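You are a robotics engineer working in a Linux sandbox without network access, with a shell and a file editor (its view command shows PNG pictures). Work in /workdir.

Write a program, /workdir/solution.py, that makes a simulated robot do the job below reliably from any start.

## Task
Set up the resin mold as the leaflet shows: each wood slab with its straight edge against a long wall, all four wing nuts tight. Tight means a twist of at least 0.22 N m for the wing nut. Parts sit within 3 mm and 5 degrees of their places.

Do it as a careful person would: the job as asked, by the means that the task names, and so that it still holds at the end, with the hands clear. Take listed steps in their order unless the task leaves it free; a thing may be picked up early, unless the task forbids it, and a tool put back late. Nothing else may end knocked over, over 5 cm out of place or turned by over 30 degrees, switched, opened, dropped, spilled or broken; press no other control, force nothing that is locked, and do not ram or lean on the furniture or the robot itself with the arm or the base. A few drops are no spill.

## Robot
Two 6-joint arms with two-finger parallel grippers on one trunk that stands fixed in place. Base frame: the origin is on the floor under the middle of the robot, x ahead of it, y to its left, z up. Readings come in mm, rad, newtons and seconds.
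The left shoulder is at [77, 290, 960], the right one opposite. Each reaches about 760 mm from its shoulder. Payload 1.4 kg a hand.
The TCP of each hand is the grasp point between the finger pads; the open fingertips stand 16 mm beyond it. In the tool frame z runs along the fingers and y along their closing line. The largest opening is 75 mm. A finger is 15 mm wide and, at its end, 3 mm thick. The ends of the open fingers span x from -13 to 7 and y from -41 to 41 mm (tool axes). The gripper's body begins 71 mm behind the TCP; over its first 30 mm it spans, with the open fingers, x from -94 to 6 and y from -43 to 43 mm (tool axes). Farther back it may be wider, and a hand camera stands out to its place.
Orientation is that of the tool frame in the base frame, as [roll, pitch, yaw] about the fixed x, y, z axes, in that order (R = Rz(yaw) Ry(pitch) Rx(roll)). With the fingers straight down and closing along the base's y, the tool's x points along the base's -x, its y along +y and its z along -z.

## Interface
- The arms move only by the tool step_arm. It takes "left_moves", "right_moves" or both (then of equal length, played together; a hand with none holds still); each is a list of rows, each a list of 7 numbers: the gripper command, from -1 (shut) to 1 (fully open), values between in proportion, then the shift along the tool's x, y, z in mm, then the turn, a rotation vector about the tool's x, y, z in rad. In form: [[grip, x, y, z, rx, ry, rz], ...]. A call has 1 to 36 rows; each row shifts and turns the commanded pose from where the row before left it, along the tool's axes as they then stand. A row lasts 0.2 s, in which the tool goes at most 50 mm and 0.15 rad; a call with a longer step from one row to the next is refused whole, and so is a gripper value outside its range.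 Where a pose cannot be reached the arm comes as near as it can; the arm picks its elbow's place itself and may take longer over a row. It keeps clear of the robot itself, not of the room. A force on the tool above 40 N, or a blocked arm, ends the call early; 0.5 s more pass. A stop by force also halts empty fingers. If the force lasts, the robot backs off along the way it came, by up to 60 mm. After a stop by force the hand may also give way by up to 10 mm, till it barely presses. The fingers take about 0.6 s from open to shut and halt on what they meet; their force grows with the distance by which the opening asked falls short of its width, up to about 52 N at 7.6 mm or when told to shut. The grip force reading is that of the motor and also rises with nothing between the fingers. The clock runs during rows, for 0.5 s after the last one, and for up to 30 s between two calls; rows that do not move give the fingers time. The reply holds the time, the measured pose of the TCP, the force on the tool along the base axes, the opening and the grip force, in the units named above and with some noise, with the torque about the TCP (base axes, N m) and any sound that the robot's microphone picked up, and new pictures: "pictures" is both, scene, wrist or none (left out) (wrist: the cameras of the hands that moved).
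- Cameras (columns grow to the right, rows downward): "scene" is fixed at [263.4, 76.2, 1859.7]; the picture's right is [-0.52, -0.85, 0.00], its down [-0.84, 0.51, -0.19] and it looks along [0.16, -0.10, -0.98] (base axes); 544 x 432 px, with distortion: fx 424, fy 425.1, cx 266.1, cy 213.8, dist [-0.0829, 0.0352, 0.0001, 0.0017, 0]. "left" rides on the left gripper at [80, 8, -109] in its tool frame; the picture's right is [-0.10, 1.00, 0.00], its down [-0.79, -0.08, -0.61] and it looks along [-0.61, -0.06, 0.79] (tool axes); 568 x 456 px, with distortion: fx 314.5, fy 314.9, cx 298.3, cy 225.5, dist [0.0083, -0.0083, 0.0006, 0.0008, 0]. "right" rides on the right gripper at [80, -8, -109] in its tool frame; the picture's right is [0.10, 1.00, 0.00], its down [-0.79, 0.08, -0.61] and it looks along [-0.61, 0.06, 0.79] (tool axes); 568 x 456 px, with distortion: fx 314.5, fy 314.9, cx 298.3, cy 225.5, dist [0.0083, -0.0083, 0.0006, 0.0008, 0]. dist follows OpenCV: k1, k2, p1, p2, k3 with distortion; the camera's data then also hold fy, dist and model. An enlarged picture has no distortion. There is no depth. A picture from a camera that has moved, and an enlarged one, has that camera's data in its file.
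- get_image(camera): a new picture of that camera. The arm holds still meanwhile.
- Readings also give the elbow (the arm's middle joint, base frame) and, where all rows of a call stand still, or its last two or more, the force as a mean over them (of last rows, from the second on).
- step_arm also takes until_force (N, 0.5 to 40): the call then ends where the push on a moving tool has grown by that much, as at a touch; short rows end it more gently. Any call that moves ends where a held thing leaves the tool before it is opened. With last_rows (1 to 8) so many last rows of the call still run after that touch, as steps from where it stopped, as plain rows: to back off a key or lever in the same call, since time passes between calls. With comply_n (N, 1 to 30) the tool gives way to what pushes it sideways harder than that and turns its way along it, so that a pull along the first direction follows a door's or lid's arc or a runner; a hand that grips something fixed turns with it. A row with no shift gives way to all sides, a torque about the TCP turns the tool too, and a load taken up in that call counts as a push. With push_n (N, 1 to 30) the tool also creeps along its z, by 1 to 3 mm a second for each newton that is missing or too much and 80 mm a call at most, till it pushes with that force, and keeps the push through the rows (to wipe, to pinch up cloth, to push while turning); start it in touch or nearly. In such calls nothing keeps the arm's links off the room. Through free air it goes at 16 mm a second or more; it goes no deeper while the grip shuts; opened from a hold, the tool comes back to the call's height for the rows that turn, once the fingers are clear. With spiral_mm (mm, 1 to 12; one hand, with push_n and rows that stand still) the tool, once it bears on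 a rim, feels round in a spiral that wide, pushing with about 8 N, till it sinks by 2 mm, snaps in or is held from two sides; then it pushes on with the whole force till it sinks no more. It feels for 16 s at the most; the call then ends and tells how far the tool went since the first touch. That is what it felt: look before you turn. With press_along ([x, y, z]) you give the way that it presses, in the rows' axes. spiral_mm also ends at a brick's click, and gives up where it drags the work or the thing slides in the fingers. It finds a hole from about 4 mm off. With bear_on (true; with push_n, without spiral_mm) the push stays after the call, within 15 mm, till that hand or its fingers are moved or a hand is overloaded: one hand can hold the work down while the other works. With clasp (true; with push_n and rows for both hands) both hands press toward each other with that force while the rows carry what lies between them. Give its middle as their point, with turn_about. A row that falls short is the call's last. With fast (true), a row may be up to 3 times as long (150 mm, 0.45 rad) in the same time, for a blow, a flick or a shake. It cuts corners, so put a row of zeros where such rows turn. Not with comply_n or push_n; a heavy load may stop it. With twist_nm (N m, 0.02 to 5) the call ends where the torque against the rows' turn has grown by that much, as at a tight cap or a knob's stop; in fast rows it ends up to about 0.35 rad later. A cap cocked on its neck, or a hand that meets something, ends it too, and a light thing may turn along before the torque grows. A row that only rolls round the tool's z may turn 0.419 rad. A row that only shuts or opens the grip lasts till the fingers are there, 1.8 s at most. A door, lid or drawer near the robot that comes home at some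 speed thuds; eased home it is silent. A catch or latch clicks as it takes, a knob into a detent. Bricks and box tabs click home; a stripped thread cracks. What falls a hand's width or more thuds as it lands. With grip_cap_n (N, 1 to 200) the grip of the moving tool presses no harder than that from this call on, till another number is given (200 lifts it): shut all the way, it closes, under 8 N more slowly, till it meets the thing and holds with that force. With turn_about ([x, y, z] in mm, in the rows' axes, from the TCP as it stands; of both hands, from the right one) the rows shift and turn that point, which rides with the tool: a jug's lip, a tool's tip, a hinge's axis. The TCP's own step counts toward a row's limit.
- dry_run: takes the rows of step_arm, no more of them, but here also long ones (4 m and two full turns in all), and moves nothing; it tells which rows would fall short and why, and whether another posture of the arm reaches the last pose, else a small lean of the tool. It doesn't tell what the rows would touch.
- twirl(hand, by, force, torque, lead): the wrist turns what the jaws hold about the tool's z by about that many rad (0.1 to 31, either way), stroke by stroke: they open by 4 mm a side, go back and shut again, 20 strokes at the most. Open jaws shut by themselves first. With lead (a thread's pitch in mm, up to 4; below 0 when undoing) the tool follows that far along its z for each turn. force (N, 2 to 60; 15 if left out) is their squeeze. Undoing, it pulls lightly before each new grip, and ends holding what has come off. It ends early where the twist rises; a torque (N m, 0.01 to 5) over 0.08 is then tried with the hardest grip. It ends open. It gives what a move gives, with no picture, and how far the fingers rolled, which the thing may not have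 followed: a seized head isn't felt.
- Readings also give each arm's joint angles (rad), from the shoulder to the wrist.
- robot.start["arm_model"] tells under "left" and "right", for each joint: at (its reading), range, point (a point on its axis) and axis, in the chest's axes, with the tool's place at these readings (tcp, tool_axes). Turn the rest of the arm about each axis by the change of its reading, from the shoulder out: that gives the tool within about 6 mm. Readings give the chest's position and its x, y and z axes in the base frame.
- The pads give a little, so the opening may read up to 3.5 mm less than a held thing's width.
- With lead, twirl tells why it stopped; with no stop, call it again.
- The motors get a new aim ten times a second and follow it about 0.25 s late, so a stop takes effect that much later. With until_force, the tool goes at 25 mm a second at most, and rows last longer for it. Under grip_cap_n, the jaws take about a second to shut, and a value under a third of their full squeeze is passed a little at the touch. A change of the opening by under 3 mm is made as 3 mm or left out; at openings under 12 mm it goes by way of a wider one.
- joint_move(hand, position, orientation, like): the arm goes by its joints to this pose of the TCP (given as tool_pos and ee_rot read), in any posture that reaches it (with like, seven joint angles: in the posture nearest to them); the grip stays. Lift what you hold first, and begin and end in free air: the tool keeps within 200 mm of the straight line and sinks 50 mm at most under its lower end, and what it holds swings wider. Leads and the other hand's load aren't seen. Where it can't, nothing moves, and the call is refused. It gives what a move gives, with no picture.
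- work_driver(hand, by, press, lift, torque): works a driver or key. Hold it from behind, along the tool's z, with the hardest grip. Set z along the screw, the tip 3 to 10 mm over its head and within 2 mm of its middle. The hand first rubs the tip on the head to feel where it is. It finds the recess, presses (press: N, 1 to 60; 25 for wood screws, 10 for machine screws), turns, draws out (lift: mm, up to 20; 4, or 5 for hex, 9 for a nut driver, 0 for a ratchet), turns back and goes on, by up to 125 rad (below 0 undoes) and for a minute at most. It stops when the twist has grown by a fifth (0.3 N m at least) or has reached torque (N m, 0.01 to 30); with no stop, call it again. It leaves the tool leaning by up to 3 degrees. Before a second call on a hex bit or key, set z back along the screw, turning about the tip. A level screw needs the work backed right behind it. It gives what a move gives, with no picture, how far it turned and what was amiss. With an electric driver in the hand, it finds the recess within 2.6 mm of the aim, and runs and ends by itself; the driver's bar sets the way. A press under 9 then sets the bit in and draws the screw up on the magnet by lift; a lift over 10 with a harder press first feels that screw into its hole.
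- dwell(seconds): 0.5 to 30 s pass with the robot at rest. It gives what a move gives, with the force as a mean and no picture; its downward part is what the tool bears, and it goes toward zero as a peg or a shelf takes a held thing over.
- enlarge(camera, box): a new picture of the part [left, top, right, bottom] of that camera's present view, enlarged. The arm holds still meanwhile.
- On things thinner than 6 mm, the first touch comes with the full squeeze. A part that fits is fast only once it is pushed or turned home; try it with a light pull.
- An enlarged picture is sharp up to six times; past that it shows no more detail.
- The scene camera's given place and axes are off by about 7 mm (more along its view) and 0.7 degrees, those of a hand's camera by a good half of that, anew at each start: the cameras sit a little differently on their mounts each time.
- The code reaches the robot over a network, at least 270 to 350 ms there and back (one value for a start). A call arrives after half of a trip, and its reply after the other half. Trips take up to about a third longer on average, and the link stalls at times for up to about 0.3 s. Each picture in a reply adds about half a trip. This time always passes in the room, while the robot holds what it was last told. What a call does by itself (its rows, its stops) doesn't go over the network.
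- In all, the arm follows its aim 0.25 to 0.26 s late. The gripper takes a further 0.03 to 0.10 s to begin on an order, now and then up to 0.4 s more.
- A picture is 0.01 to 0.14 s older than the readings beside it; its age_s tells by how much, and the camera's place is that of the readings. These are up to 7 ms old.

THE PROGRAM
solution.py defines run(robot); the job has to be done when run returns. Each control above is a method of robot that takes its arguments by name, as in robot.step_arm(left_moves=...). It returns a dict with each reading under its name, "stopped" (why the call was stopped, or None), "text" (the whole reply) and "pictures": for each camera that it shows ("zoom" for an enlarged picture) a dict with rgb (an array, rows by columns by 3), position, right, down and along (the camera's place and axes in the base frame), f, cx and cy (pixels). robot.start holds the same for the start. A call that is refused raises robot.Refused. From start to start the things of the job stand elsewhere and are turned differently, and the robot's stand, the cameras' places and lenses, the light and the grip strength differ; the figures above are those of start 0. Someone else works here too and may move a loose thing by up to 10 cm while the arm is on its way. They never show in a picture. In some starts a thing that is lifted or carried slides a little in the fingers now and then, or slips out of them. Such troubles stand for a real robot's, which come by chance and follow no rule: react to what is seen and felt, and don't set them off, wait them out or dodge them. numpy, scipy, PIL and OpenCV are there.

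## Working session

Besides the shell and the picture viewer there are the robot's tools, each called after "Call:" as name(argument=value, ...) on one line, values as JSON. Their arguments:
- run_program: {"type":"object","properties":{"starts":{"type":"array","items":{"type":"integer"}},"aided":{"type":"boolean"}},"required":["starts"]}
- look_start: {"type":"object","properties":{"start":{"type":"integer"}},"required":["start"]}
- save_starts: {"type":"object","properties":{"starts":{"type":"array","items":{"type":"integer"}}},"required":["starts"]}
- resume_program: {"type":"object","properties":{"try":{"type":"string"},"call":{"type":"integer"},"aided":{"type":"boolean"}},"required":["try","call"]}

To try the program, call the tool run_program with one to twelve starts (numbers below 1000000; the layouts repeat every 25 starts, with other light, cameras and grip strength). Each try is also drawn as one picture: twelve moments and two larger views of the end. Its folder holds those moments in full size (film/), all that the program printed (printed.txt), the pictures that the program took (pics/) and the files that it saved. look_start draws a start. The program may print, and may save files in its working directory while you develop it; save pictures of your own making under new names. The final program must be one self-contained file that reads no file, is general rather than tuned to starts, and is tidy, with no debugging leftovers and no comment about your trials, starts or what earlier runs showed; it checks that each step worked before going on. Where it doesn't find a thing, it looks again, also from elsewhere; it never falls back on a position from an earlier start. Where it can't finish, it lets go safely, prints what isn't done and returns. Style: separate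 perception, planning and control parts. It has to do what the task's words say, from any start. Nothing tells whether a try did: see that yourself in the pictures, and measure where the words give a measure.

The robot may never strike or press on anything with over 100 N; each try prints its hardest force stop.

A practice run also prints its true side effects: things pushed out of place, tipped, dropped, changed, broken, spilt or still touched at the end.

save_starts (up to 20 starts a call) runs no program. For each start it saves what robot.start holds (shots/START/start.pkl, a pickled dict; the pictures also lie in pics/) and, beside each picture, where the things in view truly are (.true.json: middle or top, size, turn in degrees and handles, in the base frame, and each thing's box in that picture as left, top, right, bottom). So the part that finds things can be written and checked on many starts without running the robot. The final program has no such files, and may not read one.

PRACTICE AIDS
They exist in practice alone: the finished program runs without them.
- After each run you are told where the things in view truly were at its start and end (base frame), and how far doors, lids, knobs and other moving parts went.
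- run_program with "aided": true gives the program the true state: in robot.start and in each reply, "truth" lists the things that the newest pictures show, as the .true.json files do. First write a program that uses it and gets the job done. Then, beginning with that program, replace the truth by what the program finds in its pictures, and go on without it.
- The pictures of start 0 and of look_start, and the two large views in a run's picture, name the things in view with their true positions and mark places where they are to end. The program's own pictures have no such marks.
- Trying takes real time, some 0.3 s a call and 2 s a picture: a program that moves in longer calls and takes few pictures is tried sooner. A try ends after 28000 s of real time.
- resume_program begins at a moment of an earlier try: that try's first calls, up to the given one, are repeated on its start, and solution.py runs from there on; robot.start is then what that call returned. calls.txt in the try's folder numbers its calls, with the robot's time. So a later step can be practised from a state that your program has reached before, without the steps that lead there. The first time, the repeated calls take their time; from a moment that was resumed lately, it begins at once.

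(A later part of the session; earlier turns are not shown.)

```bash
cd /workdir; cat src/f_planning.py
```

```text
# ======================================================================================
# Planning
# ======================================================================================
MOST_STRETCH, MOST_PITCH = 513.0, 1.5
OVERHANG = 13.0  # how far the base may stand out over the table's edge, with its feet still on the table


def hanging(hand, point, lean=0.0, roll=0.0):
    """The tool pointing down at a point; at no roll its camera is toward the arm's foot, and it leans that way."""
    azimuth = np.arctan2(*(np.asarray(point) - hand.foot[:3, 3])[1::-1])
    return pose(rot_z(azimuth) @ rot_y(-lean) @ rot_z(roll) @ DOWN, point)


def strain(hand, tool):
    """How near the arm's limits the pose is: 0 is easy, infinite is beyond them."""
    true_joints, stretch = hand.true_joints(tool)
    joints = hand.readings(true_joints)
    room = min(*(joints - JOINT_LIMITS[0]), *(JOINT_LIMITS[1] - joints), MOST_PITCH - true_joints[3])
    if stretch > MOST_STRETCH or room < 0.05:
        return np.inf
    return max(0, (stretch - 470) / 30) ** 2 + max(0, (0.2 - room) / 0.12) ** 2


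def drawn_in(hand, tool, radius=np.inf):
    """The pose, moved toward the arm's foot till it is within the radius and within reach."""
    way = (tool[:3, 3] - hand.foot[:3, 3]) * [1, 1, 0]
    for distance in np.arange(min(radius, norm(way)), 180, -4):
        nearer = shifted(tool, way * (distance / norm(way) - 1))
        if strain(hand, nearer) < np.inf:
            return nearer
    return None


def parking_pose(hand, eye):
    """A folded pose, out to the arm's own side, that hides least of the work area from the eye."""
    spots = np.array([(x, y, TABLE_HEIGHT) for x in range(300, 700, 40) for y in range(-500, 700, 40)], float)
    rays = (spots - eye) / norm(spots - eye, axis=1, keepdims=True)
    options = []
    for azimuth, height in itertools.product(rad(np.arange(15, 101, 17)), (930, 1010)):
        way = np.sign(hand.foot[1, 3]) * azimuth
        tool = hanging(hand, (*(hand.foot[:2, 3] + 200 * np.array([np.cos(way), np.sin(way)])), height))
        joints = apply(hand.foot, arm_chain(hand.joints_for(tool))[0])
        links = along_line([*joints[1:5], tool[:3, 3]], 30)[0] - eye
        hidden_share = (norm(np.cross(links[:, None], rays), axis=2).min(axis=0) < 60).mean()
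        options.append((hidden_share + 0.01 * abs(azimuth - 1) + strain(hand, tool), tool))
    return cheapest(options)


def lookouts(hand):
    """Poses from which the hand's camera sees, by turns, all of the table that the arm can reach."""
    for (radius, lean), azimuth in itertools.product(((390, 5), (240, -10)), rad([-40, -5, 30, 65])):
        way = np.sign(hand.foot[1, 3]) * azimuth
        point = (*(hand.foot[:2, 3] + radius * np.array([np.cos(way), np.sin(way)])), TABLE_HEIGHT + 190)
        yield hanging(hand, point, rad(lean))


def hover(hand, relief, points, tool, least):
    """The lowest pose over the given one in which the points, in the tool's axes, are well clear."""
    for height in np.arange(least, 200, 10):
        above = drawn_in(hand, raised(tool, height))
        if above is not None and relief.clearance(apply(above, points), 12) > 10:
            return above
    return None


def route(hand, relief, points, goal):
    """Joint readings that lead from where the hand is to the goal, with the points clear of everything."""
    first, last = hand.joints, hand.joints_for(goal)
    ends = [hand.pose, goal]
    tight = [min(10, relief.clearance(apply(end, points), 12)) for end in ends]
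    ways = [[]]
    for height, radius in itertools.product((80, 100, 120, 145, 180), (np.inf, 420, 320)):
        vias = [drawn_in(hand, raised(end, max(0, relief.level + height - end[2, 3])), radius) for end in ends]
        if all(via is not None for via in vias):
            vias = [hand.joints_for(via) for via in vias]
            ways += [vias[:1], vias[1:], vias]

    def shortfall(way):
        worst = 0.0
        for a, b in zip([first, *way], [*way, last]):
            for joints in np.linspace(a, b, 2 + int(np.abs((b - a) * [30, 20, 20, 15, 15, 8]).max())):
                tool = hand.pose_at(joints)
                wanted = min(25, *(gap - 2 + 0.15 * norm(tool[:3, 3] - end[:3, 3]) for gap, end in zip(tight, ends)))
                worst = max(worst, wanted - relief.clearance(apply(tool, points), 12))
        return worst

    ways.sort(key=lambda way: np.abs(np.diff([first, *way, last], axis=0)).sum() + 0.1 * len(way))
    free = next((way for way in ways if shortfall(way) == 0), None)
    return [*(min(ways, key=shortfall) if free is None else free), last]


class Grasp:
    """A way to hold a part by its long sides, with the tool leaning about its closing line.

    Only an exact grasp will do for mounting a part, or for standing a lying one up. Short is by how much
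    the fingertips stop before a nut's middle, room by how much the fingers open wider than the part.
    """

    def __init__(self, shape, offset, turn, lean, short=0.0, room=16.0):
        (low, high), lying = shape.sides(offset), shape is not shape.kind
        self.shape, self.width = shape, high - low
        self.opening = 52.0 if shape is NUT else self.width + room
        rotation = rot_z(turn) @ rot_y(-lean) @ DOWN
        tips = box((-7, 6), [0], [FINGERTIP]) @ rotation.T
        pinch = rotation[:, 2] * (14 if shape is NUT else 8) + rot_z(turn)[:, 0] * short
        height = shape.tip_height + short / 2
        self.tool = pose(rotation, (offset - pinch[0], (low + high) / 2 - pinch[1], height - tips[:, 2].min()))
        slope = (shape.sides(offset + 4)[1] - shape.sides(offset - 4)[1]) / 8 if shape.kind in SLAB_PLACES else 0
        self.cost = (offset / 30) ** 2 + (lean / rad(25)) ** 2 + (slope / 0.25) ** 2 + short + 16 - room
        self.exact = abs(offset) <= 40 and abs(lean) < rad(36)
        if lying:
            self.exact &= abs(offset) >= 20 and offset * rotation[0, 2] < 0.1
            self.cost += abs(offset) < 30  # it leaves the other hand less room
        if shape.kind is NUT:
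            askew, overlap = abs(wrap(turn, np.pi)), max(NutShape.WING[:, 0].max() * abs(np.cos(turn)), 6) - short
            unsteady = 2 * (np.pi / 2 - askew) if lying else askew  # a lying nut rolls unless held along its axis
            self.cost += min(2 + 2 * lying, (unsteady / rad(20)) ** 2) + 5 * max(0, 2 - overlap)
            self.exact = askew < rad(1) and lean < rad(50) if lying else askew < rad(16) and lean == 0

    def strain(self, hand, frame):
        return strain(hand, frame @ self.tool)

    def misses_feet(self):
        openings = (round(self.width), round(self.opening))
        return all(clearance(self.shape.extras, apply(self.tool, hand_points(opening))) > 4 for opening in openings)

    def fits(self, relief, frame, opening):
        return relief.clearance(apply(frame @ self.tool, hand_points(round(opening))), 2) > 1


@functools.cache
def grasps(shape):
    """The ways to hold a shape, the best first."""
    if shape.kind is NUT:
        leans = [*((lean, 0) for lean in (-22, 0, 15, 30, 40, 47, 53)), (55, 4), (56, 8), (57, 12), (58, 16)]
        ways = [(0 if shape is NUT else 4 * np.cos(2 * turn), turn, rad(lean), short)
                for turn in rad(np.arange(0, 360, 15)) for lean, short in leans]
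    else:
        offsets = [offset for offset in range(-60, 61, 10) if abs(offset) < shape.length / 3]
        ends = [side * (shape.length / 2 - inset) for side in (-1, 1) for inset in (12, 35)]
        ways = [*itertools.product(offsets, (0, np.pi), rad([-22, -11, 0, 10, 20, 28, 35, 43])),
                *itertools.product(ends, (0, np.pi), rad([0, 20, 35])),
                *itertools.product(offsets[::2], (0, np.pi), rad([0, 20, 35]), [0], [5])]
    options = sorted((Grasp(shape, *way) for way in ways), key=lambda grasp: grasp.cost)
    return [grasp for grasp in options if shape.kind is not BAR or grasp.misses_feet()]


def holds(arms, relief, frame, candidates, opening=None):
    """The cost of each pair of an arm and a grasp that works on a part at this pose."""
    out = {}
    for grasp in candidates:
        costs = {(arm, grasp): grasp.cost / 2 + grasp.strain(arm.hand, frame) for arm in arms}
        if min(costs.values()) < np.inf and grasp.fits(relief, frame, opening(grasp) if opening else grasp.opening):
            out.update((hold, cost) for hold, cost in costs.items() if cost < np.inf)
    return out


def free_places(world, relief, shape):
    """Places on the table, near the robot, where a part has room all round; its ends may overhang."""
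    out, near, margin = [], world.outline[:, 0].min(), 30 if shape.kind is NUT else 10
    middle = at_height(rectangle(shape.length / 2, shape.width), 0)
    for x, y in itertools.product(np.arange(max(near + 28, 270), 580, 22), np.arange(-540, 700, 25)):
        for yaw in np.arange(0, shape.period - 0.1, np.pi / 8):
            place = flat(x, y, world.level, yaw)
            if (relief.clearance(apply(place, shape.underside), margin) > -1
                    and world.on_table(apply(place, middle)).min() > 14):
                out.append(place)
    return out


def best_few(costs, count):
    """The cheapest holds of each arm and each way round, with their costs."""
    groups = {}
    for arm, grasp in sorted(costs, key=costs.get):
        groups.setdefault((arm, grasp.tool[1, 1] > 0), []).append((arm, grasp))
    kept = [hold for group in groups.values() for hold in group[:count]]
    return {hold: costs[hold] for hold in sorted(kept, key=costs.get)}


class Transfer:
    """One carry of a part: by which arm, in which grasp and to which pose; final unless to a stop on the way."""

    def __init__(self, cost, body, hold, place, final):
        self.cost, self.body, (self.arm, self.grasp), self.place, self.final = cost, body, hold, place, final


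def release_opening(grasp):
    return grasp.opening if grasp.shape.kind is NUT else grasp.width + 6


def plan_stop(relief, body, places, firsts, seconds, best):
    """A carry in one of the first holds to a place from which one of the second goes on, if that beats the best."""
    def first_fit(costs, place):
        for (arm, grasp), cost in costs.items():
            cost += grasp.cost / 2 + grasp.strain(arm.hand, place)
            if cost < np.inf and grasp.fits(relief, place, grasp.opening):
                return cost, (arm, grasp)
        return np.inf, None

    for place in sorted(places, key=lambda place: norm(place[:2, 3] - body.pose[:2, 3])):
        toll = 2 + norm(place[:2, 3] - body.pose[:2, 3]) / 250
        if best and toll + min(firsts.values()) + min(seconds.values(), default=0) > best.cost:
            break
        onward = first_fit(seconds, place)[0] if seconds else 0
        cost, hold = first_fit(firsts, place) if onward < np.inf else (np.inf, None)
        if toll + cost + onward < (best.cost if best else np.inf):
            best = Transfer(toll + cost + onward, body, hold, place, False)
    return best


def plan_transfer(world, arms, body, goals, zones=(), last_arms=None):
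    """The next carry that brings a part toward one of the goals, or just out of the zones; None if there is none."""
    shape, others = body.shape, Relief(world, [body])
    starts = holds(arms, Relief(world), body.pose, grasps(shape))
    exact = [grasp for grasp in grasps(shape) if grasp.exact]
    ends, goal_of = {}, {}
    for goal in goals:
        for (arm, grasp), cost in holds(last_arms or arms, others, goal, exact, release_opening).items():
            cost += grasp.strain(arm.hand, raised(goal, 55)) / 2
            if cost < ends.get((arm, grasp), np.inf):
                ends[arm, grasp], goal_of[arm, grasp] = cost, goal
    plans = [Transfer(starts[hold] + ends[hold], body, hold, goal_of[hold], True) for hold in ends if hold in starts]
    best = min(plans, key=lambda plan: plan.cost, default=None)
    if not starts or (goals and not ends) or (best and best.cost < 4):
        return best
    places = free_places(world, Relief(world, [body], zones), shape)
    places = [place for place in places if apart(place, body.pose) > 20]
    best = (plan_stop(others, body, places, best_few(starts, 8), best_few(ends, 8), best)
            or plan_stop(others, body, places, best_few(starts, 60), best_few(ends, 60), None))
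    if best is None:
        # Two stops are needed: the first one only has to be well away from here.
        places = [place for place in places if apart(place, body.pose) > 120]
        best = plan_stop(others, body, places, best_few(starts, 60), {}, None)
        if best:
            best.cost += 20
    return best


def tipped_up(world, nut, zones):
    """Poses on the free table in which a lying nut is tipped up so far that it drops onto its underside.

    One that leans back on its wings is too far from that for the wrist: it is laid on its side first.
    """
    tipped = pose(rot_y(-(nut.shape.dip or rad(68))))
    tipped = raised(tipped, -min(apply(tipped, solid.corners)[:, 2].min() for solid in nut.shape.extras))
    places = free_places(world, Relief(world, [nut], zones), nut.shape)[::7]
    return [place @ tipped for place in sorted(places, key=lambda place: norm((place - nut.pose)[:2, 3]))]


def meeting_poses(world, giver, shape):
    """Poses of a lying long part, in the air between the arms, with the side to come up toward the other arm."""
    side = SIDE[giver.name]
    meeting = pose(rot_x(-side * np.pi / 4) @ rot_z(np.pi * (side > 0)), (380, 0, world.level + 130))
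    return [meeting @ flat(0, 0, 0, turn) for turn in np.arange(0, 6, shape.period)]


def plan_handover(giver, taker):
    """The grasp in which the taker best takes the giver's lying part by its other two sides."""
    frame, shape, options = giver.load.upright_pose, giver.load.shape.righted, []
    for grasp in grasps(shape):
        tool, points = frame @ grasp.tool, apply(grasp.tool, hand_points(round(grasp.opening)))
        if clearance(hand_solids(round(giver.opening + 10)), apply(inv(giver.pose) @ frame, points)) > 9:
            options.append((grasp.cost + strain(taker.hand, tool) + strain(taker.hand, slid(tool, z=-70)), grasp))
    return cheapest(options)


def plan_rake(world, arms, body):
    """For a long part out of reach: an arm, and the poses between which its open fingers pull the part nearer."""
    relief, others, options = Relief(world), Relief(world, [body]), []
    offsets, leans = np.linspace(-0.4, 0.4, 9), rad([15, 25, 35, 42, 48])
    for arm, side, offset, lean in itertools.product(arms, (-1, 1), offsets, leans):
        rotation = rot_z(side * np.pi / 2) @ rot_y(-lean) @ DOWN
        tip = (offset * body.shape.length, side * (body.shape.width / 2 + 7 + body.shape.height * np.tan(lean)), 4)
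        start = body.pose @ pose(rotation, tip - rotation @ [6, 0, FINGERTIP])
        way = -side * body.pose[:3, 1]
        outward = (start[:3, 3] - arm.hand.foot[:3, 3]) * [1, 1, 0]
        gain, cost = -way @ outward / norm(outward), strain(arm.hand, start) + 8 * offset ** 2 + lean
        if gain < 0.2 or cost == np.inf or relief.clearance(apply(start, hand_points(50)), 2) < 1:
            continue
        for length in (130, 100, 70, 45):
            end, frame = shifted(start, way * length), shifted(body.pose, way * (length - 25))
            if (strain(arm.hand, end) < np.inf and others.clearance(apply(end, hand_points(50)), 2) > 1
                    and world.on_table([frame[:3, 3]])[0] > 50):
                crowded = others.clearance(apply(frame, body.shape.sole), 2) < -1
                options.append((cost - gain * length / 25 + 3 * crowded, (arm, start, end)))
    return cheapest(options)


def plan_nudge(world, arms, slab, x):
    """An arm, and the poses between which its shut fingers push a slab toward its wall at this x of the slab."""
    relief, options = Relief(world), []
    for arm, turn, lean, room in itertools.product(arms, (0, np.pi), rad([-22, -11, 0, 10, 20, 28, 35]), (12, 9)):
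        rotation = rot_z(turn) @ rot_y(-lean) @ DOWN
        tips = box((-7, 6), [0], [FINGERTIP]) @ rotation.T
        edge = slab.shape.sides(x)[1]
        local = pose(rotation, (x - 10 * rotation[0, 2], edge + room, 4 - tips[:, 2].min()))
        start, end = slab.pose @ local, world.base.pose @ SLAB_PLACES[slab.shape] @ shifted(local, [0, 3 - room, 0])
        cost = strain(arm.hand, start) + strain(arm.hand, end) + (lean / rad(25)) ** 2 - room / 10 + 0.5 * arm.parked
        if cost < np.inf and relief.clearance(apply(start, hand_points(0)), 2) > 1:
            options.append((cost, (arm, start, end)))
    return cheapest(options)


def plan_strokes(hand, stud):
    """The strain of half turns round a stud, and the tool's yaw against the stud's axes in their middle."""
    def worst(yaw):
        return max(strain(hand, stud @ flat(0, 0, z, yaw + turn) @ pose(DOWN))
                   for z in (18, 42) for turn in np.linspace(-np.pi / 2, np.pi / 2 + 0.2, 5))

    ahead = yaw_of(inv(stud) @ hanging(hand, stud[:3, 3]) @ pose(DOWN))
    return min((worst(ahead + rad(roll)) + abs(roll + 5) / 200, ahead + rad(roll)) for roll in (-15, -5, 5))


def surround(shape, frame, margin):
    """The corners of a rectangle on the table round a part at this pose."""
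    corners = rectangle(shape.length + 2 * margin, shape.width + 2 * margin)
    return apply(frame, at_height(corners, 0))[:, :2].astype(np.float32)


def swept_zone(start, goal):
    """The outline of the table that the base covers on its way, with room for a finger round its goal."""
    return cv2.convexHull(np.vstack([surround(BASE, start, 3), surround(BASE, goal, 18)]))[:, 0]


def in_zone(world, zone):
    """The loose parts that reach into an outline."""
    return [body for body in world.loose()
            if any(cv2.pointPolygonTest(zone, (float(x), float(y)), False) > 0
                   for x, y, _ in apply(body.pose, body.shape.sole))]


def supported(world, berth, slack=0.0):
    """Whether the base rests safely on the table at this place."""
    corners = BASE.outline + [0, OVERHANG + slack] * (BASE.outline < 0)
    return world.on_table(apply(berth, at_height(corners, 0))).min() > 0


def near_berth(world, y):
    """The place for the base at this y that is as near the arms as the table's edge allows, or None."""
    berths = (flat(x, y, world.level, -np.pi / 2) for x in np.arange(400, 520, 2.0))
    return next((berth for berth in berths if supported(world, berth)), None)


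def screwing_strain(arms, berth):
    """The strain of turning round the hardest of the studs, with the base at this place."""
    return max(min(plan_strokes(arm.hand, berth @ place)[0] for arm in arms) for place in NUT_PLACES)


def screwing_berth(world, arms):
    """The nearest place for the base, along the table's edge, at which an arm can turn round every stud."""
    options = [(1000, world.base.pose)]
    for berth in (near_berth(world, y) for y in np.arange(-320, 321, 20)):
        if berth is not None:
            crowd, way = len(in_zone(world, swept_zone(world.base.pose, berth))), abs(berth - world.base.pose)[1, 3]
            options.append((3 * screwing_strain(arms, berth) + way / 150 + 5 * crowd, berth))
    return cheapest(options)


def plan_retreat(world, arms, body):
    """The nearest place for the base that leaves room for the fingers round a loose part."""
    base, start = world.base, world.base.state
    try:
        for step in sorted(itertools.product(range(-240, 241, 30), (-30, 0, 30)), key=norm)[1:]:
            base.state = slid(start, *step)
            zone = cv2.convexHull(np.vstack([surround(BASE, frame, 0) for frame in (start, base.state)]))
            if (supported(world, base.pose, 5) and not in_zone(world, zone)
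                    and holds(arms, Relief(world), body.pose, grasps(body.shape))):
                return base.pose
        return None
    finally:
        base.state = start


def plan_tow(world, arms, goal):
    """The arm, the mounted part and the grasp on it by which the base is best slid to the goal."""
    relief, options = Relief(world), []
    for handle in world.mounted(BAR) or world.mounted(LONG_WALL):
        for (arm, grasp), cost in holds(arms, relief, handle.pose, grasps(handle.shape)).items():
            lever = abs((handle.state @ grasp.tool)[0, 3]) / 100
            cost += grasp.cost + grasp.strain(arm.hand, goal @ handle.state) + lever
            options.append((cost, (arm, handle, grasp)))
    return cheapest(options)
```

View /workdir/runs/054_start171/film.png

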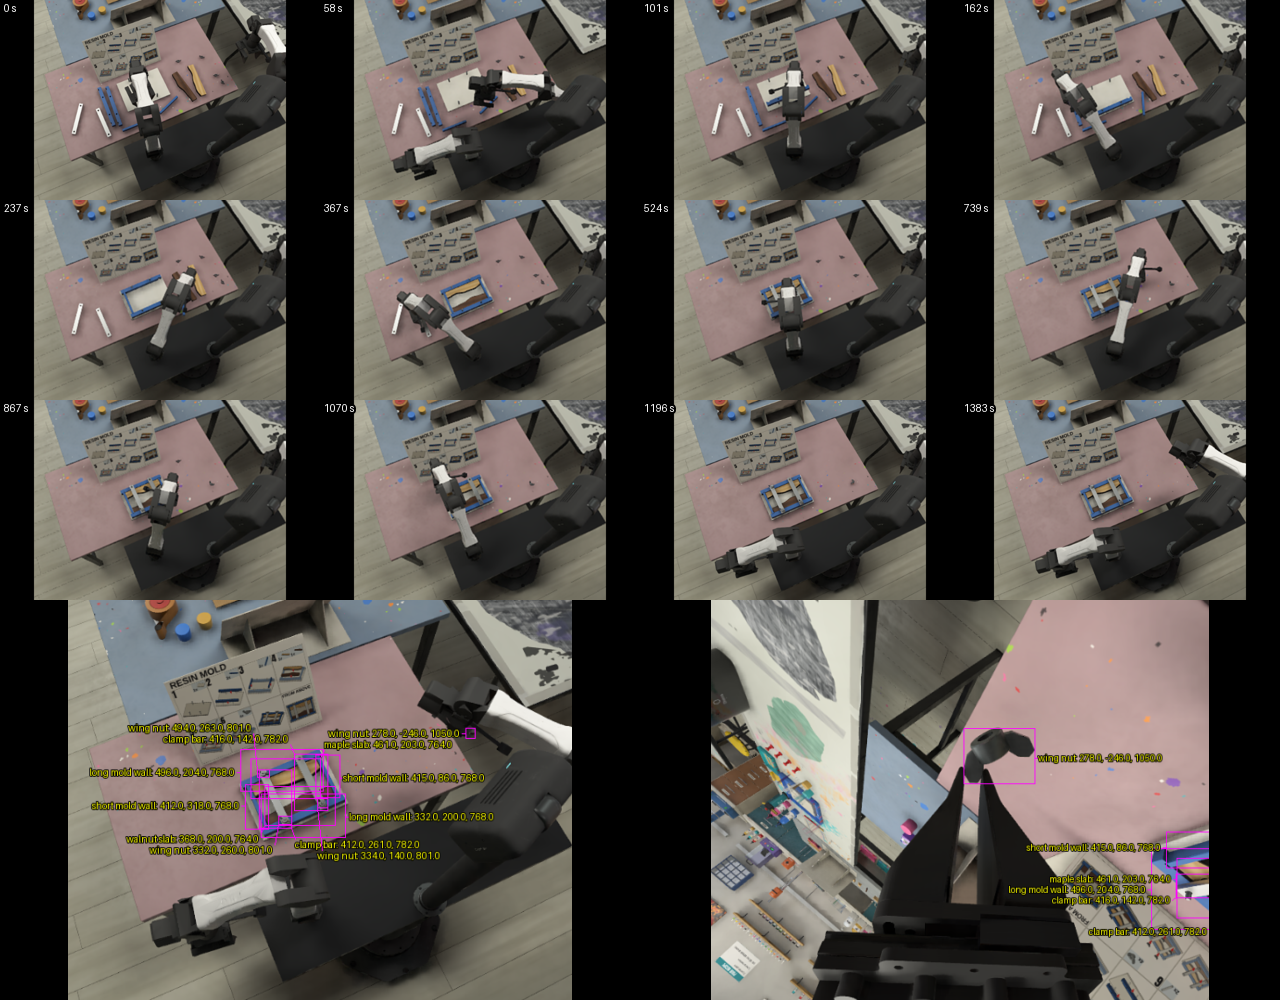

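```bash
cd /workdir; ls runs/054_start171/pics | grep png | tail -48 | tr '\n' ' '; sed -n 385,420p runs/054_start171/calls.txt | tr '\n' ';'; cat dev/mon.py | head -30; cat dev/dbg.py | head -70; cat dev/full.py
```

```text
471_right.png 473_right.png 474_right.png 476_right.png 482_right.png 483_zoom.png 485_right.png 486_zoom.png 489_scene.png 490_zoom.png 491_zoom.png 492_zoom.png 493_zoom.png 494_right.png 495_zoom.png 502_right.png 504_scene.png 505_zoom.png 506_zoom.png 507_zoom.png 508_zoom.png 509_right.png 510_zoom.png 514_right.png 516_right.png 517_right.png 519_right.png 523_right.png 526_right.png 529_right.png 532_right.png 536_right.png 539_right.png 542_right.png 545_right.png 548_right.png 551_right.png 554_right.png 557_right.png 560_right.png 563_right.png 566_right.png 569_right.png 572_right.png 575_right.png 578_right.png 581_right.png 585_right.png 385 1065.9 s step_arm;386 1070.4 s step_arm;387 1075.6 s step_arm;388 1080.0 s step_arm;389 1082.6 s step_arm;390 1083.8 s step_arm;391 1085.1 s step_arm;392 1086.2 s step_arm;393 1087.4 s step_arm;394 1089.2 s step_arm;395 1089.7 s enlarge;396 1100.7 s step_arm;397 1103.5 s step_arm;398 1104.0 s enlarge;399 1105.9 s step_arm;400 1107.4 s step_arm;401 1108.9 s step_arm;402 1110.7 s step_arm;403 1112.4 s step_arm;404 1113.4 s step_arm;405 1114.7 s step_arm;406 1116.3 s step_arm;407 1119.4 s step_arm;408 1119.7 s get_image;409 1120.2 s enlarge;410 1120.7 s enlarge;411 1121.2 s enlarge;412 1121.6 s enlarge;413 1145.2 s step_arm;414 1145.7 s enlarge;415 1147.5 s step_arm;416 1149.4 s step_arm;417 1150.7 s step_arm;418 1152.5 s step_arm;419 1154.1 s dwell;420 1154.4 s get_image;import sys,cv2,numpy as np
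# mon.py out cols scale files...
out,cols,sc=sys.argv[1],int(sys.argv[2]),float(sys.argv[3])
ims=[]
for f in sys.argv[4:]:
    im=cv2.imread(f); im=cv2.resize(im,None,fx=sc,fy=sc,interpolation=cv2.INTER_AREA if sc<1 else cv2.INTER_CUBIC)
    cv2.putText(im,f.split('/')[-1][:-4],(4,14),0,0.45,(0,255,255),1); ims.append(im)
H=max(i.shape[0] for i in ims);W=max(i.shape[1] for i in ims)
ims=[np.pad(i,((0,H-i.shape[0]),(0,W-i.shape[1]),(0,0))) for i in ims]
while len(ims)%cols: ims.append(np.zeros((H,W,3),np.uint8))
cv2.imwrite('/workdir/view/'+out+'.png',np.vstack([np.hstack(ims[i:i+cols]) for i in range(0,len(ims),cols)]))
import pickle,time,traceback,io,os
np.set_printoptions(precision=1,suppress=True,linewidth=200)
LOGF=open('log.txt','w');REC=None
def log(*a):
    print('%3d'%(REC.n if REC else 0),*['%.1f'%x if isinstance(x,float) else x for x in a],file=LOGF,flush=True)
class Recorder:
    """keeps all replies so that the program can be replayed offline"""
    def __init__(s,robot,n=0):
        global REC
        REC=s;s.r=robot;s.start=robot.start;s.Refused=robot.Refused;s.f=open('calls.pkl','wb');s.n=n;s.keep('start',{},robot.start)
    def keep(s,name,k,reply):
        d=dict(reply);d['pictures']={c:{**p,'rgb':cv2.imencode('.png',p['rgb'])[1]} for c,p in reply.get('pictures',{}).items()}
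        pickle.dump((name,k,d),s.f);s.f.flush()
    def __getattr__(s,name):
        def f(**k):
            r=getattr(s.r,name)(**k);s.n+=1;s.keep(name,k,r)
            t=r.get('text','')
            for line in t.split('\n'):
                if any(w in line.lower() for w in ('sound','thud','click','short','slip','stopp')): log('   text:',line[:200])
            return r
        return f
def deg6(t): return np.asarray(t)*[1,1,1,57.3,57.3,57.3]
def log_look(H,arm,sight):
    W=H.world
    log('   look',arm.name[0],'%.0f %.2f'%W.agreement(),' '.join('%s %.0f %.2f'%(b.shape.name[:3],b.seen,b.support) for b in W.bodies if b.seen and b.support<.7))
    os.makedirs('ov',exist_ok=True);ims=[]
    for v in sight.views:
        im=cv2.resize(v.rgb.astype(np.uint8),None,fx=2,fy=2,interpolation=cv2.INTER_CUBIC)
        for b in W.known():
            T=inv(arm.camera.pose)@b.pose;P=apply(T,b.shape.edges(inv(T)[:3,3])[0]);P=P[P[:,2]>20]
            for p in v.project(P)[::2]: cv2.circle(im,(int(round(p[0]*2+.5)),int(round(p[1]*2+.5))),1,(255,0,0) if b is arm.load else (255,255,0),-1)
        ims.append(cv2.resize(im,(1136,912)))
    cv2.imwrite('ov/%03d.jpg'%REC.n,np.hstack(ims)[:,:,::-1],[1,80])
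class Pick(pickle.Pickler):
    def persistent_id(s,o):
        if isinstance(o,Recorder): return 'REC'
        if isinstance(o,type) and globals().get(o.__name__) is o: return o.__name__
        if isinstance(o,Shape):
            k=[k for k,v in globals().items() if v is o.kind][0]
            return k if o is o.kind else 'LYING[%s][%d]'%(k,LYING[o.kind].index(o))
class Unpick(pickle.Unpickler):
    def persistent_load(s,k): return eval(k,globals())
def checkpoint(H,name):
    Pick(open('cp_%s.pkl'%name,'wb')).dump((REC.n,H));log('checkpoint',name)
def restore(robot,path):
    R=Recorder(robot);n,H=Unpick(open(path,'rb')).load();R.n=n;H.rig.reply={**robot.start};upgrade(H,path);return H
def upgrade(H,path):
    if not hasattr(H.rig.scene_camera,'hue'):
        P=pickle.load(open(os.path.dirname(path)+'/calls.pkl','rb'))[2]['pictures']
        for name,c in [('scene',H.rig.scene_camera)]+[(a.name,a.camera) for a in H.arms]:
            c.__class__=Camera;c.hue=Camera(None,None,{**P[name],'rgb':cv2.imdecode(P[name]['rgb'],1)}).hue
class TapeThenLive:
    """recorded replies up to a call, then the live robot"""
    def __init__(s,robot,run,first,last):
        s.r=robot;s.Refused=robot.Refused;s.i=first;s.last=last;s.c={};f=open('/workdir/runs/%s/calls.pkl'%run,'rb')
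        for i in range(last+1):
            x=pickle.load(f)
            if i>=first: s.c[i]=x
        s.start=s.decode(s.c[first][2])
    def decode(s,d): return {**d,'pictures':{c:{**p,'rgb':cv2.imdecode(p['rgb'],1)} for c,p in d.get('pictures',{}).items()}}
    def __getattr__(s,name):
        def f(**k):
            s.i+=1
            if s.i>s.last: return getattr(s.r,name)(**k)
            assert s.c[s.i][0]==name;return s.decode(s.c[s.i][2])
        return f
def restore_to(robot,run,cp,call):
    p='/workdir/runs/%s/cp_%s.pkl'%(run,cp);n=Unpick(open(p,'rb')).load()[0]
    return restore(TapeThenLive(robot,run,n,call),p)
def run(robot):
    try: Job(Recorder(robot)).work()
    except SystemExit: pass
```

```bash
cd /workdir; sed -n 60,215p src/b_models.py; cat src/g_control.py
```

```text
    def sides(self, x):
        """Where the two long sides are that pads at this x meet."""
        points = along_line([*self.footprint, self.footprint[0]], 1.0)[0]
        ys = points[np.abs(points[:, 0] - x) < 7, 1]
        return ys.min(), ys.max()

    def edges(self, eye):
        """Points on the edges that show from the eye, with their directions, outward ways and kinds."""
        shown = np.ones(len(self.rim), bool)
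        for solid in self.extras:
            shown &= ~solid.hides(eye, self.rim, 0.7)
        return self.rim[shown], np.cross(UP, self.outward[shown]), self.outward[shown], np.full(shown.sum(), FACE_EDGE)


def joined(*edge_sets):
    return tuple(np.concatenate(column) for column in zip(*edge_sets))


def placed(edges, frame):
    points, directions, outward, kinds = edges
    return apply(frame, points), directions @ frame[:3, :3].T, outward @ frame[:3, :3].T, kinds


def unhidden(edges, eye, solids):
    shown = ~np.any([solid.hides(eye, edges[0], -0.3) for solid in solids], axis=0)
    return [column[shown] for column in edges]


def ring_edges(x, radius, kind):
    """A circle in the plane of the underside."""
    outward = at_height(circle(0, 0, 1, round(6 * radius)), 0)
    return radius * outward + [x, 0, 0], np.cross(UP, outward), outward, np.full(len(outward), kind)


def post_sides(x, y, radius, heights, eye, kind):
    """The two edges of an upright cylinder, seen from the eye."""
    ray = np.array([x, y]) - eye[:2]
    across = np.array([-ray[1], ray[0], 0]) / norm(ray)
    heights = heights if norm(ray) > 5 * radius else heights[:0]
    outward = np.repeat([across, -across], len(heights), axis=0)
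    points = np.c_[np.tile([x, y], (len(outward), 1)), np.tile(heights, 2)] + radius * outward
    return points, np.tile(UP, (len(points), 1)), outward, np.full(len(points), kind)


class BaseShape(Shape):
    def make_extras(self):
        return [Solid(prism(circle(x, y, STUD_RADIUS), PLATE_TOP, STUD_TOP)) for x, y in STUDS]

    def edges(self, eye):
        heights = np.arange(PLATE_TOP + 4, STUD_TOP - 2.5, 1.5)
        return joined(super().edges(eye), *(post_sides(x, y, 3.85, heights, eye, DARK_EDGE) for x, y in STUDS))


class BevelledShape(Shape):
    """A block whose top edges are bevelled."""
    BEVEL, slack = 1.0, 1.3

    def edges(self, eye):
        shoulder = self.rim + self.BEVEL * (self.outward - UP)
        distance = norm(eye - shoulder, axis=1, keepdims=True)
        side, bevel = (((eye - shoulder) / distance * way).sum(axis=1, keepdims=True)
                       for way in (self.outward, self.outward + UP))
        blurred = side * self.height < 0.003 * distance  # so narrow a side shows as one edge
        foot = shoulder * np.where(blurred, [1, 1, 0.5], [1, 1, 0])
        outer = np.where(side > 0, foot, np.where(bevel > 0, shoulder, self.rim))
        return joined((outer, np.cross(UP, self.outward), self.outward, np.full(len(outer), HUE_EDGE)),
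                      [column[side[:, 0] > 0.15] for column in super().edges(eye)])


class NutShape(Shape):
    HUB_RADIUS, WING_THICKNESS = 9.0, 3.3
    WING = np.array([(9, 2.1), (13, 3.3), (18.9, 10.4), (18.9, 16.8), (15.2, 19.1), (10.5, 16.5), (6.7, 10.2)])

    def make_extras(self):
        half = self.WING_THICKNESS / 2
        return [Solid([(side * x, y, z) for x, z in self.WING for y in (-half, half)]) for side in (-1, 1)]

    def edges(self, eye):
        sets = [post_sides(0, 0, self.HUB_RADIUS, np.arange(1.5, 9, 1.0), eye, ANY_EDGE)]
        profile, directions = along_line(np.insert(self.WING, 1, 0, axis=1), 1.0)
        facets = directions[:, ::-1] * [1, 0, -1]
        for side, face in itertools.product((-1, 1), (-1, 1)):
            mirror = np.array([side, 1, 1])
            points = profile * mirror + [0, face * self.WING_THICKNESS / 2, 0]
            shown = (face * (eye - points)[:, 1] > 0) | (((eye - points) * facets * mirror).sum(axis=1) > 0)
            sets.append((points[shown], directions[shown] * mirror, facets[shown] * mirror,
                         np.full(shown.sum(), ANY_EDGE)))
        return joined(super().edges(eye), unhidden(joined(*sets), eye, self.solids))


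class LyingNutShape(Shape):
    """A nut on its side, its top toward x: rolled about its axis, which dips."""

    def __init__(self, roll, dip):
        self.dip = dip
        upright = pose(rot_y(np.pi / 2 + dip) @ rot_z(np.pi / 2 + roll)) @ flat(0, 0, -10)
        lowest = min(apply(upright, solid.corners)[:, 2].min() for solid in NUT.solids)
        super().__init__(NUT.name, NUT.colour, rectangle(19.7, 36), 3.0, 1.1, righted=NUT,
                         upright=raised(upright, -lowest))

    def make_extras(self):
        return [Solid(apply(self.upright, solid.corners)) for solid in self.kind.solids]

    def edges(self, eye):
        eye = apply(inv(self.upright), eye)
        underside = placed(joined(*(ring_edges(0, radius, ANY_EDGE) for radius in (4.35, 8.4))), flat(0, 0, -0.6))
        edges = joined(self.kind.edges(eye), underside)
        points, directions, outward, kinds = unhidden(edges, eye, self.kind.solids)
        return placed((points, directions, outward, np.full_like(kinds, ANY_EDGE)), self.upright)


class LyingBarShape(Shape):
    """A bar that lies on its side, its feet level."""

    def make_extras(self):
        feet = [prism(circle(x, 0, FOOT_RADIUS), 0, FOOT_HEIGHT) for x in FEET]
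        return [Solid(apply(self.upright, foot)) for foot in feet]

    def edges(self, eye):
        below, sets = apply(inv(self.upright), eye), []
        for x in FEET:
            points, directions, outward, kinds = ring_edges(x, FOOT_RADIUS - 0.4, DARK_EDGE)
            outermost = (((below - points) * outward).sum(axis=1) > 0) != (below[2] < 0)
            sets.append([column[outermost] for column in (points, directions, outward - UP, kinds)])
            sets.append(post_sides(x, 0, FOOT_RADIUS, np.arange(0.5, FOOT_HEIGHT, 1), below, DARK_EDGE))
        return joined(super().edges(eye), unhidden(placed(joined(*sets), self.upright), eye, self.solids[:1]))


class UpturnedBarShape(Shape):
    """A bar that lies with its feet up."""

    lookalike = -0.12

    def make_extras(self):
        return [Solid(prism(circle(x, 0, FOOT_RADIUS), self.height, self.height + FOOT_HEIGHT)) for x in FEET]

    def edges(self, eye):
        sets = [super().edges(eye)]
        for x in FEET:
            points, directions, outward, kinds = ring_edges(x, FOOT_RADIUS - 0.2, DARK_EDGE)
            far = ((eye - points) * outward).sum(axis=1) < 0
            sets.append((points + np.outer(self.height + FOOT_HEIGHT * far, UP), directions, outward, kinds))
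        return joined(*sets)


class EdgewiseSlabShape(Shape):
    """A slab that stands on its straight edge, its top toward y."""

    def __init__(self, slab):
        upright = pose(rot_x(-np.pi / 2) @ rot_z(np.pi), (0, -slab.height / 2, slab.width / 2))
        super().__init__(slab.name, "bark", rectangle(slab.length, slab.height), slab.width, 12.0,
                         righted=slab, upright=upright)

    def make_rim(self):
        points, outward = super().make_rim()
        xs, _, heights = apply(self.upright, at_height(self.kind.footprint[2:], 0)).T
# ======================================================================================
# Control: the arms
# ======================================================================================
STIFFNESS = np.array([80.0, 80.0, 80.0, 12.0, 10.0, 10.0])  # N m per rad
STICTION = np.array([3.5, 12.0, 7.0, 6.0, 4.5, 5.0]) / 1000  # how far a joint's aim leads it
MOST_SAG = np.array([0.03, 0.09, 0.11, 0.08, 0.04, 0.06])


class Mishap(Exception):
    """A step did not work out."""


class Arm:
    """One arm with its gripper and camera. Poses are true ones, as the belief has them.

    The soft joints stay behind their aim: by the sag from weight, and by what friction keeps stuck.
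    The order is the opening that the fingers were last told, the load is the part between them.
    """

    def __init__(self, rig, name):
        self.rig, self.name, start, belief = rig, name, rig.reply, rig.world.belief
        foot = pose(position=np.add(start["chest position"], (60, 300 * SIDE[name], 0)))
        self.hand = belief.add(Hand(foot), Hand.SPREAD)
        picture = start["pictures"][name]
        mount = inv(self.read_pose()) @ picture_pose(picture)
        self.camera = belief.add(Camera(self.hand, mount, picture), spread(3.5, 0.3))
        self.note_readings()
        self.aim, self.order = self.joints, self.opening
        self.sag, self.stuck = np.zeros(6), np.zeros(6)
        self.fingers_seen, self.load, self.parked = False, None, False

    def reading(self, what):
        return self.rig.reply[f"{self.name}_{what}"]

    def read_pose(self):
        return pose(Rotation.from_euler("xyz", self.reading("ee_rot")).as_matrix(), self.reading("tool_pos"))

    def note_readings(self):
        self.joints = arm_joints(inv(self.hand.foot) @ self.read_pose())[0]
        self.opening = self.reading("grip_width")
        self.hand.read(self.joints)

    @property
    def pose(self):
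        return self.hand.pose

    def rows(self, aims, pace, turn_pace, ease):
        """Rows of step_arm that lead through the aims of the joints; eased ones keep the soft arm from swinging."""
        def steps(path):
            frames = [arm_chain(joints)[2] for joints in path]
            return [difference(inv(a) @ b, np.eye(4)) for a, b in zip(frames, frames[1:])]

        path = [self.aim]
        for aim in aims:
            for count in itertools.count(1 + int(np.abs(aim - path[-1])[1:4].max() * 300 / pace)):
                stage = np.linspace(path[-1], aim, count + 1)
                if all(norm(step[:3]) <= pace and norm(step[3:]) <= turn_pace for step in steps(stage)):
                    break
            path.extend(stage[1:])
        if ease:
            marks = np.arange(len(path))
            progress = np.convolve(np.pad(marks, 2, "edge"), np.ones(3) / 3, "valid")
            path = np.array([np.interp(progress, marks, column) for column in np.transpose(path)]).T
        grip = float(np.clip(2 * self.order / FULL_OPENING - 1, -1, 1))
        return [[grip, *map(float, step)] for step in steps(path)]

    def drive(self, aims, pace=35.0, turn_pace=0.13, look=False, opening=None, ease=False, **options):
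        """Leads the joints' aim through the given values, once the fingers are at the opening if one is given."""
        rows, aims, self.parked = [], [bent(aim, 0.33) for aim in aims], False
        if opening is not None:
            self.order = opening
            rows = self.rows([self.aim], pace, turn_pace, False)
        if aims:
            rows += self.rows(aims, pace, turn_pace, ease)
        for first in range(0, len(rows), 36):
            pictures = "wrist" if look and first + 36 >= len(rows) else "none"
            moves = {f"{self.name}_moves": rows[first:first + 36]}
            reply = self.rig.call("step_arm", pictures=pictures, **moves, **options)
            if reply["stopped"]:
                self.aim, self.stuck = self.joints, np.zeros(6)
                if "twist_nm" in options and "torque" in reply["stopped"]:
                    return
                raise Mishap(f"the {self.name} arm was stopped: {reply['stopped']}")
        self.aim = aims[-1] if aims else self.aim

    def lead(self, start, end):
        """By how much the aim must lead for the joints to go from start to end against friction."""
        return np.clip(self.stuck + 3 * (end - start), -STICTION, STICTION)

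    def travel(self, path, learn=0.7, **options):
        """Moves freely through the joint readings of the path."""
        aims, start = [], self.joints
        for joints in path:
            self.stuck = self.lead(start, joints)
            aims.append(joints + self.sag + self.stuck)
            start = joints
        self.drive(aims, ease=True, **options)
        if norm((arm_chain(path[-1])[2] - arm_chain(self.joints)[2])[:3, 3]) > 35:
            self.aim, self.sag, self.stuck = self.joints, np.zeros(6), np.zeros(6)
            raise Mishap(f"the {self.name} arm did not get where it was sent")
        self.sag = np.clip(self.sag + learn * (path[-1] - self.joints), -MOST_SAG, MOST_SAG)

    def press(self, poses, force=(0, 0, 0), **options):
        """Leads the tool through the poses, with the aim beyond them by what gives the force, in N."""
        aims, start = [], self.joints
        for tool, push in zip(poses, np.broadcast_to(force, (len(poses), 3))):
            joints = self.hand.joints_for(tool)
            points, axes, frame = arm_chain(joints)
            self.stuck, start = self.lead(start, joints), joints
            torques = np.cross(axes, frame[:3, 3] - points) @ push / 1000
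            aims.append(joints + self.sag + self.stuck + torques / STIFFNESS)
        self.drive(aims, **options)

    def relax(self, **options):
        """Brings the aim back to where the tool is, so that it stops pressing."""
        self.stuck = np.zeros(6)
        self.drive([self.joints + self.sag], **options)

    def line(self, start, end, step=25.0):
        """Joint readings along the straight way between two poses."""
        way = difference(end, start)
        count = max(1, int(np.ceil(max(norm(way[:3]) / step, norm(way[3:]) / 0.12))))
        return [self.hand.joints_for(blend(start, end, (i + 1) / count)) for i in range(count)]

    def move(self, *targets, **options):
        """Moves freely along straight ways through the poses."""
        starts = (self.pose, *targets)
        self.travel([joints for a, b in zip(starts, targets) for joints in self.line(a, b)], **options)

    def miss(self, target):
        return difference(target, self.pose)

    def settle(self, target, across=0.8, along=1.5, tries=4, turn=0.012):
        """Corrects till the tool is within so many mm of the pose, sideways and in height."""
        for _ in range(tries):
            miss = self.miss(target)
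            if norm(miss[:2]) < across and abs(miss[2]) < along and norm(miss[3:]) < turn:
                break
            self.move(target, learn=0.5)

    def set_opening(self, opening):
        self.drive([], opening=opening)

    @property
    def twist(self):
        """The torque against a clockwise turn of the hanging tool, in N m."""
        return self.reading("ft_torque")[2]

    def carrying(self, frame):
        """The tool's pose that puts what it holds at the frame."""
        return frame @ inv(self.load.state)

    def points(self):
        """Points all over the hand and what it holds, in the tool's axes."""
        points = hand_points(round(max(self.order, self.opening)))
        if self.load is None:
            return points
        return np.vstack([points, apply(self.load.state, self.load.shape.underside)])

    def screens(self):
        """What of the hand hides things from its camera."""
        return [(self.pose, hand_solids(round(self.opening)), 1.5 if self.fingers_seen else 7.0)]

    def calibrate_camera(self, sight):
        """Finds where the camera sits, from the open fingertips in its picture."""
        belief = self.rig.world.belief
        before = belief.save()
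        tips = [Body(FingerShape(side), self.hand, pose(position=(0, side * self.opening / 2, 0))) for side in (-1, 1)]
        fit(belief, sight.views, self.camera, tips, reaches=(20, 12, 6, 3, 2.5))
        self.fingers_seen = min(tip.support for tip in tips) > 0.85
        if not self.fingers_seen:
            belief.restore(before)

    def body_screens(self):
        """What of the arm hides things from other cameras."""
        points = apply(self.hand.true_foot, arm_chain(self.joints)[0])
        joints = [points[0] - 150 * UP, *points[1:5], apply(self.pose, (-30, 0, -70)), self.camera.pose[:3, 3]]
        cube = box(*[(-42, 42)] * 3)
        links = [Solid(np.vstack([a + cube, b + cube])) for a, b in zip(joints, joints[1:])]
        return [(np.eye(4), links, 0.0), (self.pose, hand_solids(round(self.opening)), 5.0)]


class Rig:
    """The robot with its two arms and three cameras."""

    def __init__(self, robot, world):
        self.robot, self.world, self.reply = robot, world, robot.start
        self.arms = [Arm(self, name) for name in SIDE]
        picture = robot.start["pictures"]["scene"]
        self.scene_camera = world.belief.add(Camera(None, picture_pose(picture), picture), spread(8, 0.6))

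    def call(self, control, **arguments):
        try:
            reply = getattr(self.robot, control)(**arguments)
        except self.robot.Refused as refusal:
            raise Mishap(f"{control} was refused: {refusal}") from refusal
        if "left_tool_pos" in reply:
            self.reply = reply
            for arm in self.arms:
                arm.note_readings()
        return reply

    def picture(self, camera):
        return View(self.call("get_image", camera=camera)["pictures"][camera])

    def enlarged(self, camera, view, centre, times):
        """An enlarged picture round a pixel of the camera's whole view."""
        size = view.size / times
        corner = np.clip(centre - size / 2, 0, view.size - size)
        window = [int(value) for value in (*corner, *(corner + size))]
        return View(self.robot.enlarge(camera=camera, box=window)["pictures"]["zoom"])

    def scene_sight(self, area=None, grain=1.1):
        """The scene camera's picture, with enlarged ones of about grain mm a pixel that cover the area's points."""
        view = self.picture("scene")
        screens = [screen for arm in self.arms for screen in arm.body_screens()]
        sight = Sight(self.scene_camera, [view], lambda: list(screens))
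        if area is None:
            return sight
        local = apply(inv(self.scene_camera.pose), area)
        times = np.clip(np.median(local[:, 2]) / view.focal[0] / grain, 1.5, 6)
        pixels = view.project(local)
        pixels, size = pixels[view.shows(pixels, 0)], view.size / times
        while len(pixels) > 0.02 * len(area):
            corner = pixels[pixels[:, 1].argmin()]
            band = pixels[pixels[:, 1] < corner[1] + size[1] - 6]
            centre = np.array([band[:, 0].min(), corner[1]]) - 3 + size / 2
            sight.views.append(self.enlarged("scene", view, centre, times))
            pixels = pixels[(np.abs(pixels - centre) > size / 2 - 2).any(axis=1)]
        return sight

    def hand_sight(self, arm, close_up=None, times=3.0):
        """The picture that came with the arm's last move, or a new one, and an enlarged one round a point."""
        picture = self.reply["pictures"].get(arm.name)
        views = [View(picture) if picture else self.picture(arm.name)]
        if close_up is not None:
            centre = views[0].project(apply(inv(arm.camera.pose), close_up))
            views.append(self.enlarged(arm.name, views[0], centre, times))
        self.world.belief.forget(arm.hand, Hand.PLAY_SPREAD, Hand.PLAY)
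        arm.hand.state = arm.hand.state * (np.arange(len(arm.hand.state)) < Hand.PLAY.start)
        return Sight(arm.camera, views, arm.screens)
```

```bash
cd /workdir; ls runs/054_start171/pics | grep png | tail -66 | head -20| tr '\n' ' '; P=runs/054_start171/pics; python dev/mon.py m1 4 0.7 $(ls $P/*.png | tail -56 | head -12); python dev/mon.py m2 4 0.7 $P/{482_right,483_zoom,485_right,486_zoom,494_right,495_zoom,502_right,509_right,510_zoom,514_right,516_right,517_right,519_right,523_right}.png
```

```text
412_left.png 413_zoom.png 421_left.png 422_zoom.png 432_left.png 433_zoom.png 447_left.png 448_zoom.png 450_right.png 451_zoom.png 459_right.png 461_scene.png 462_zoom.png 463_zoom.png 464_zoom.png 465_zoom.png 466_right.png 467_zoom.png 471_right.png 473_right.png 
```

```bash
cd /workdir; P=runs/054_start171/pics; python dev/mon.py m1 4 0.7 $P/{450_right,451_zoom,459_right,466_right,467_zoom,471_right,473_right,474_right,476_right,482_right,483_zoom,486_zoom}.png;  python dev/mon.py m2 4 0.7 $P/{494_right,495_zoom,502_right,509_right,510_zoom,514_right,516_right,517_right,519_right,523_right}.png
```

```text
(no output)
```

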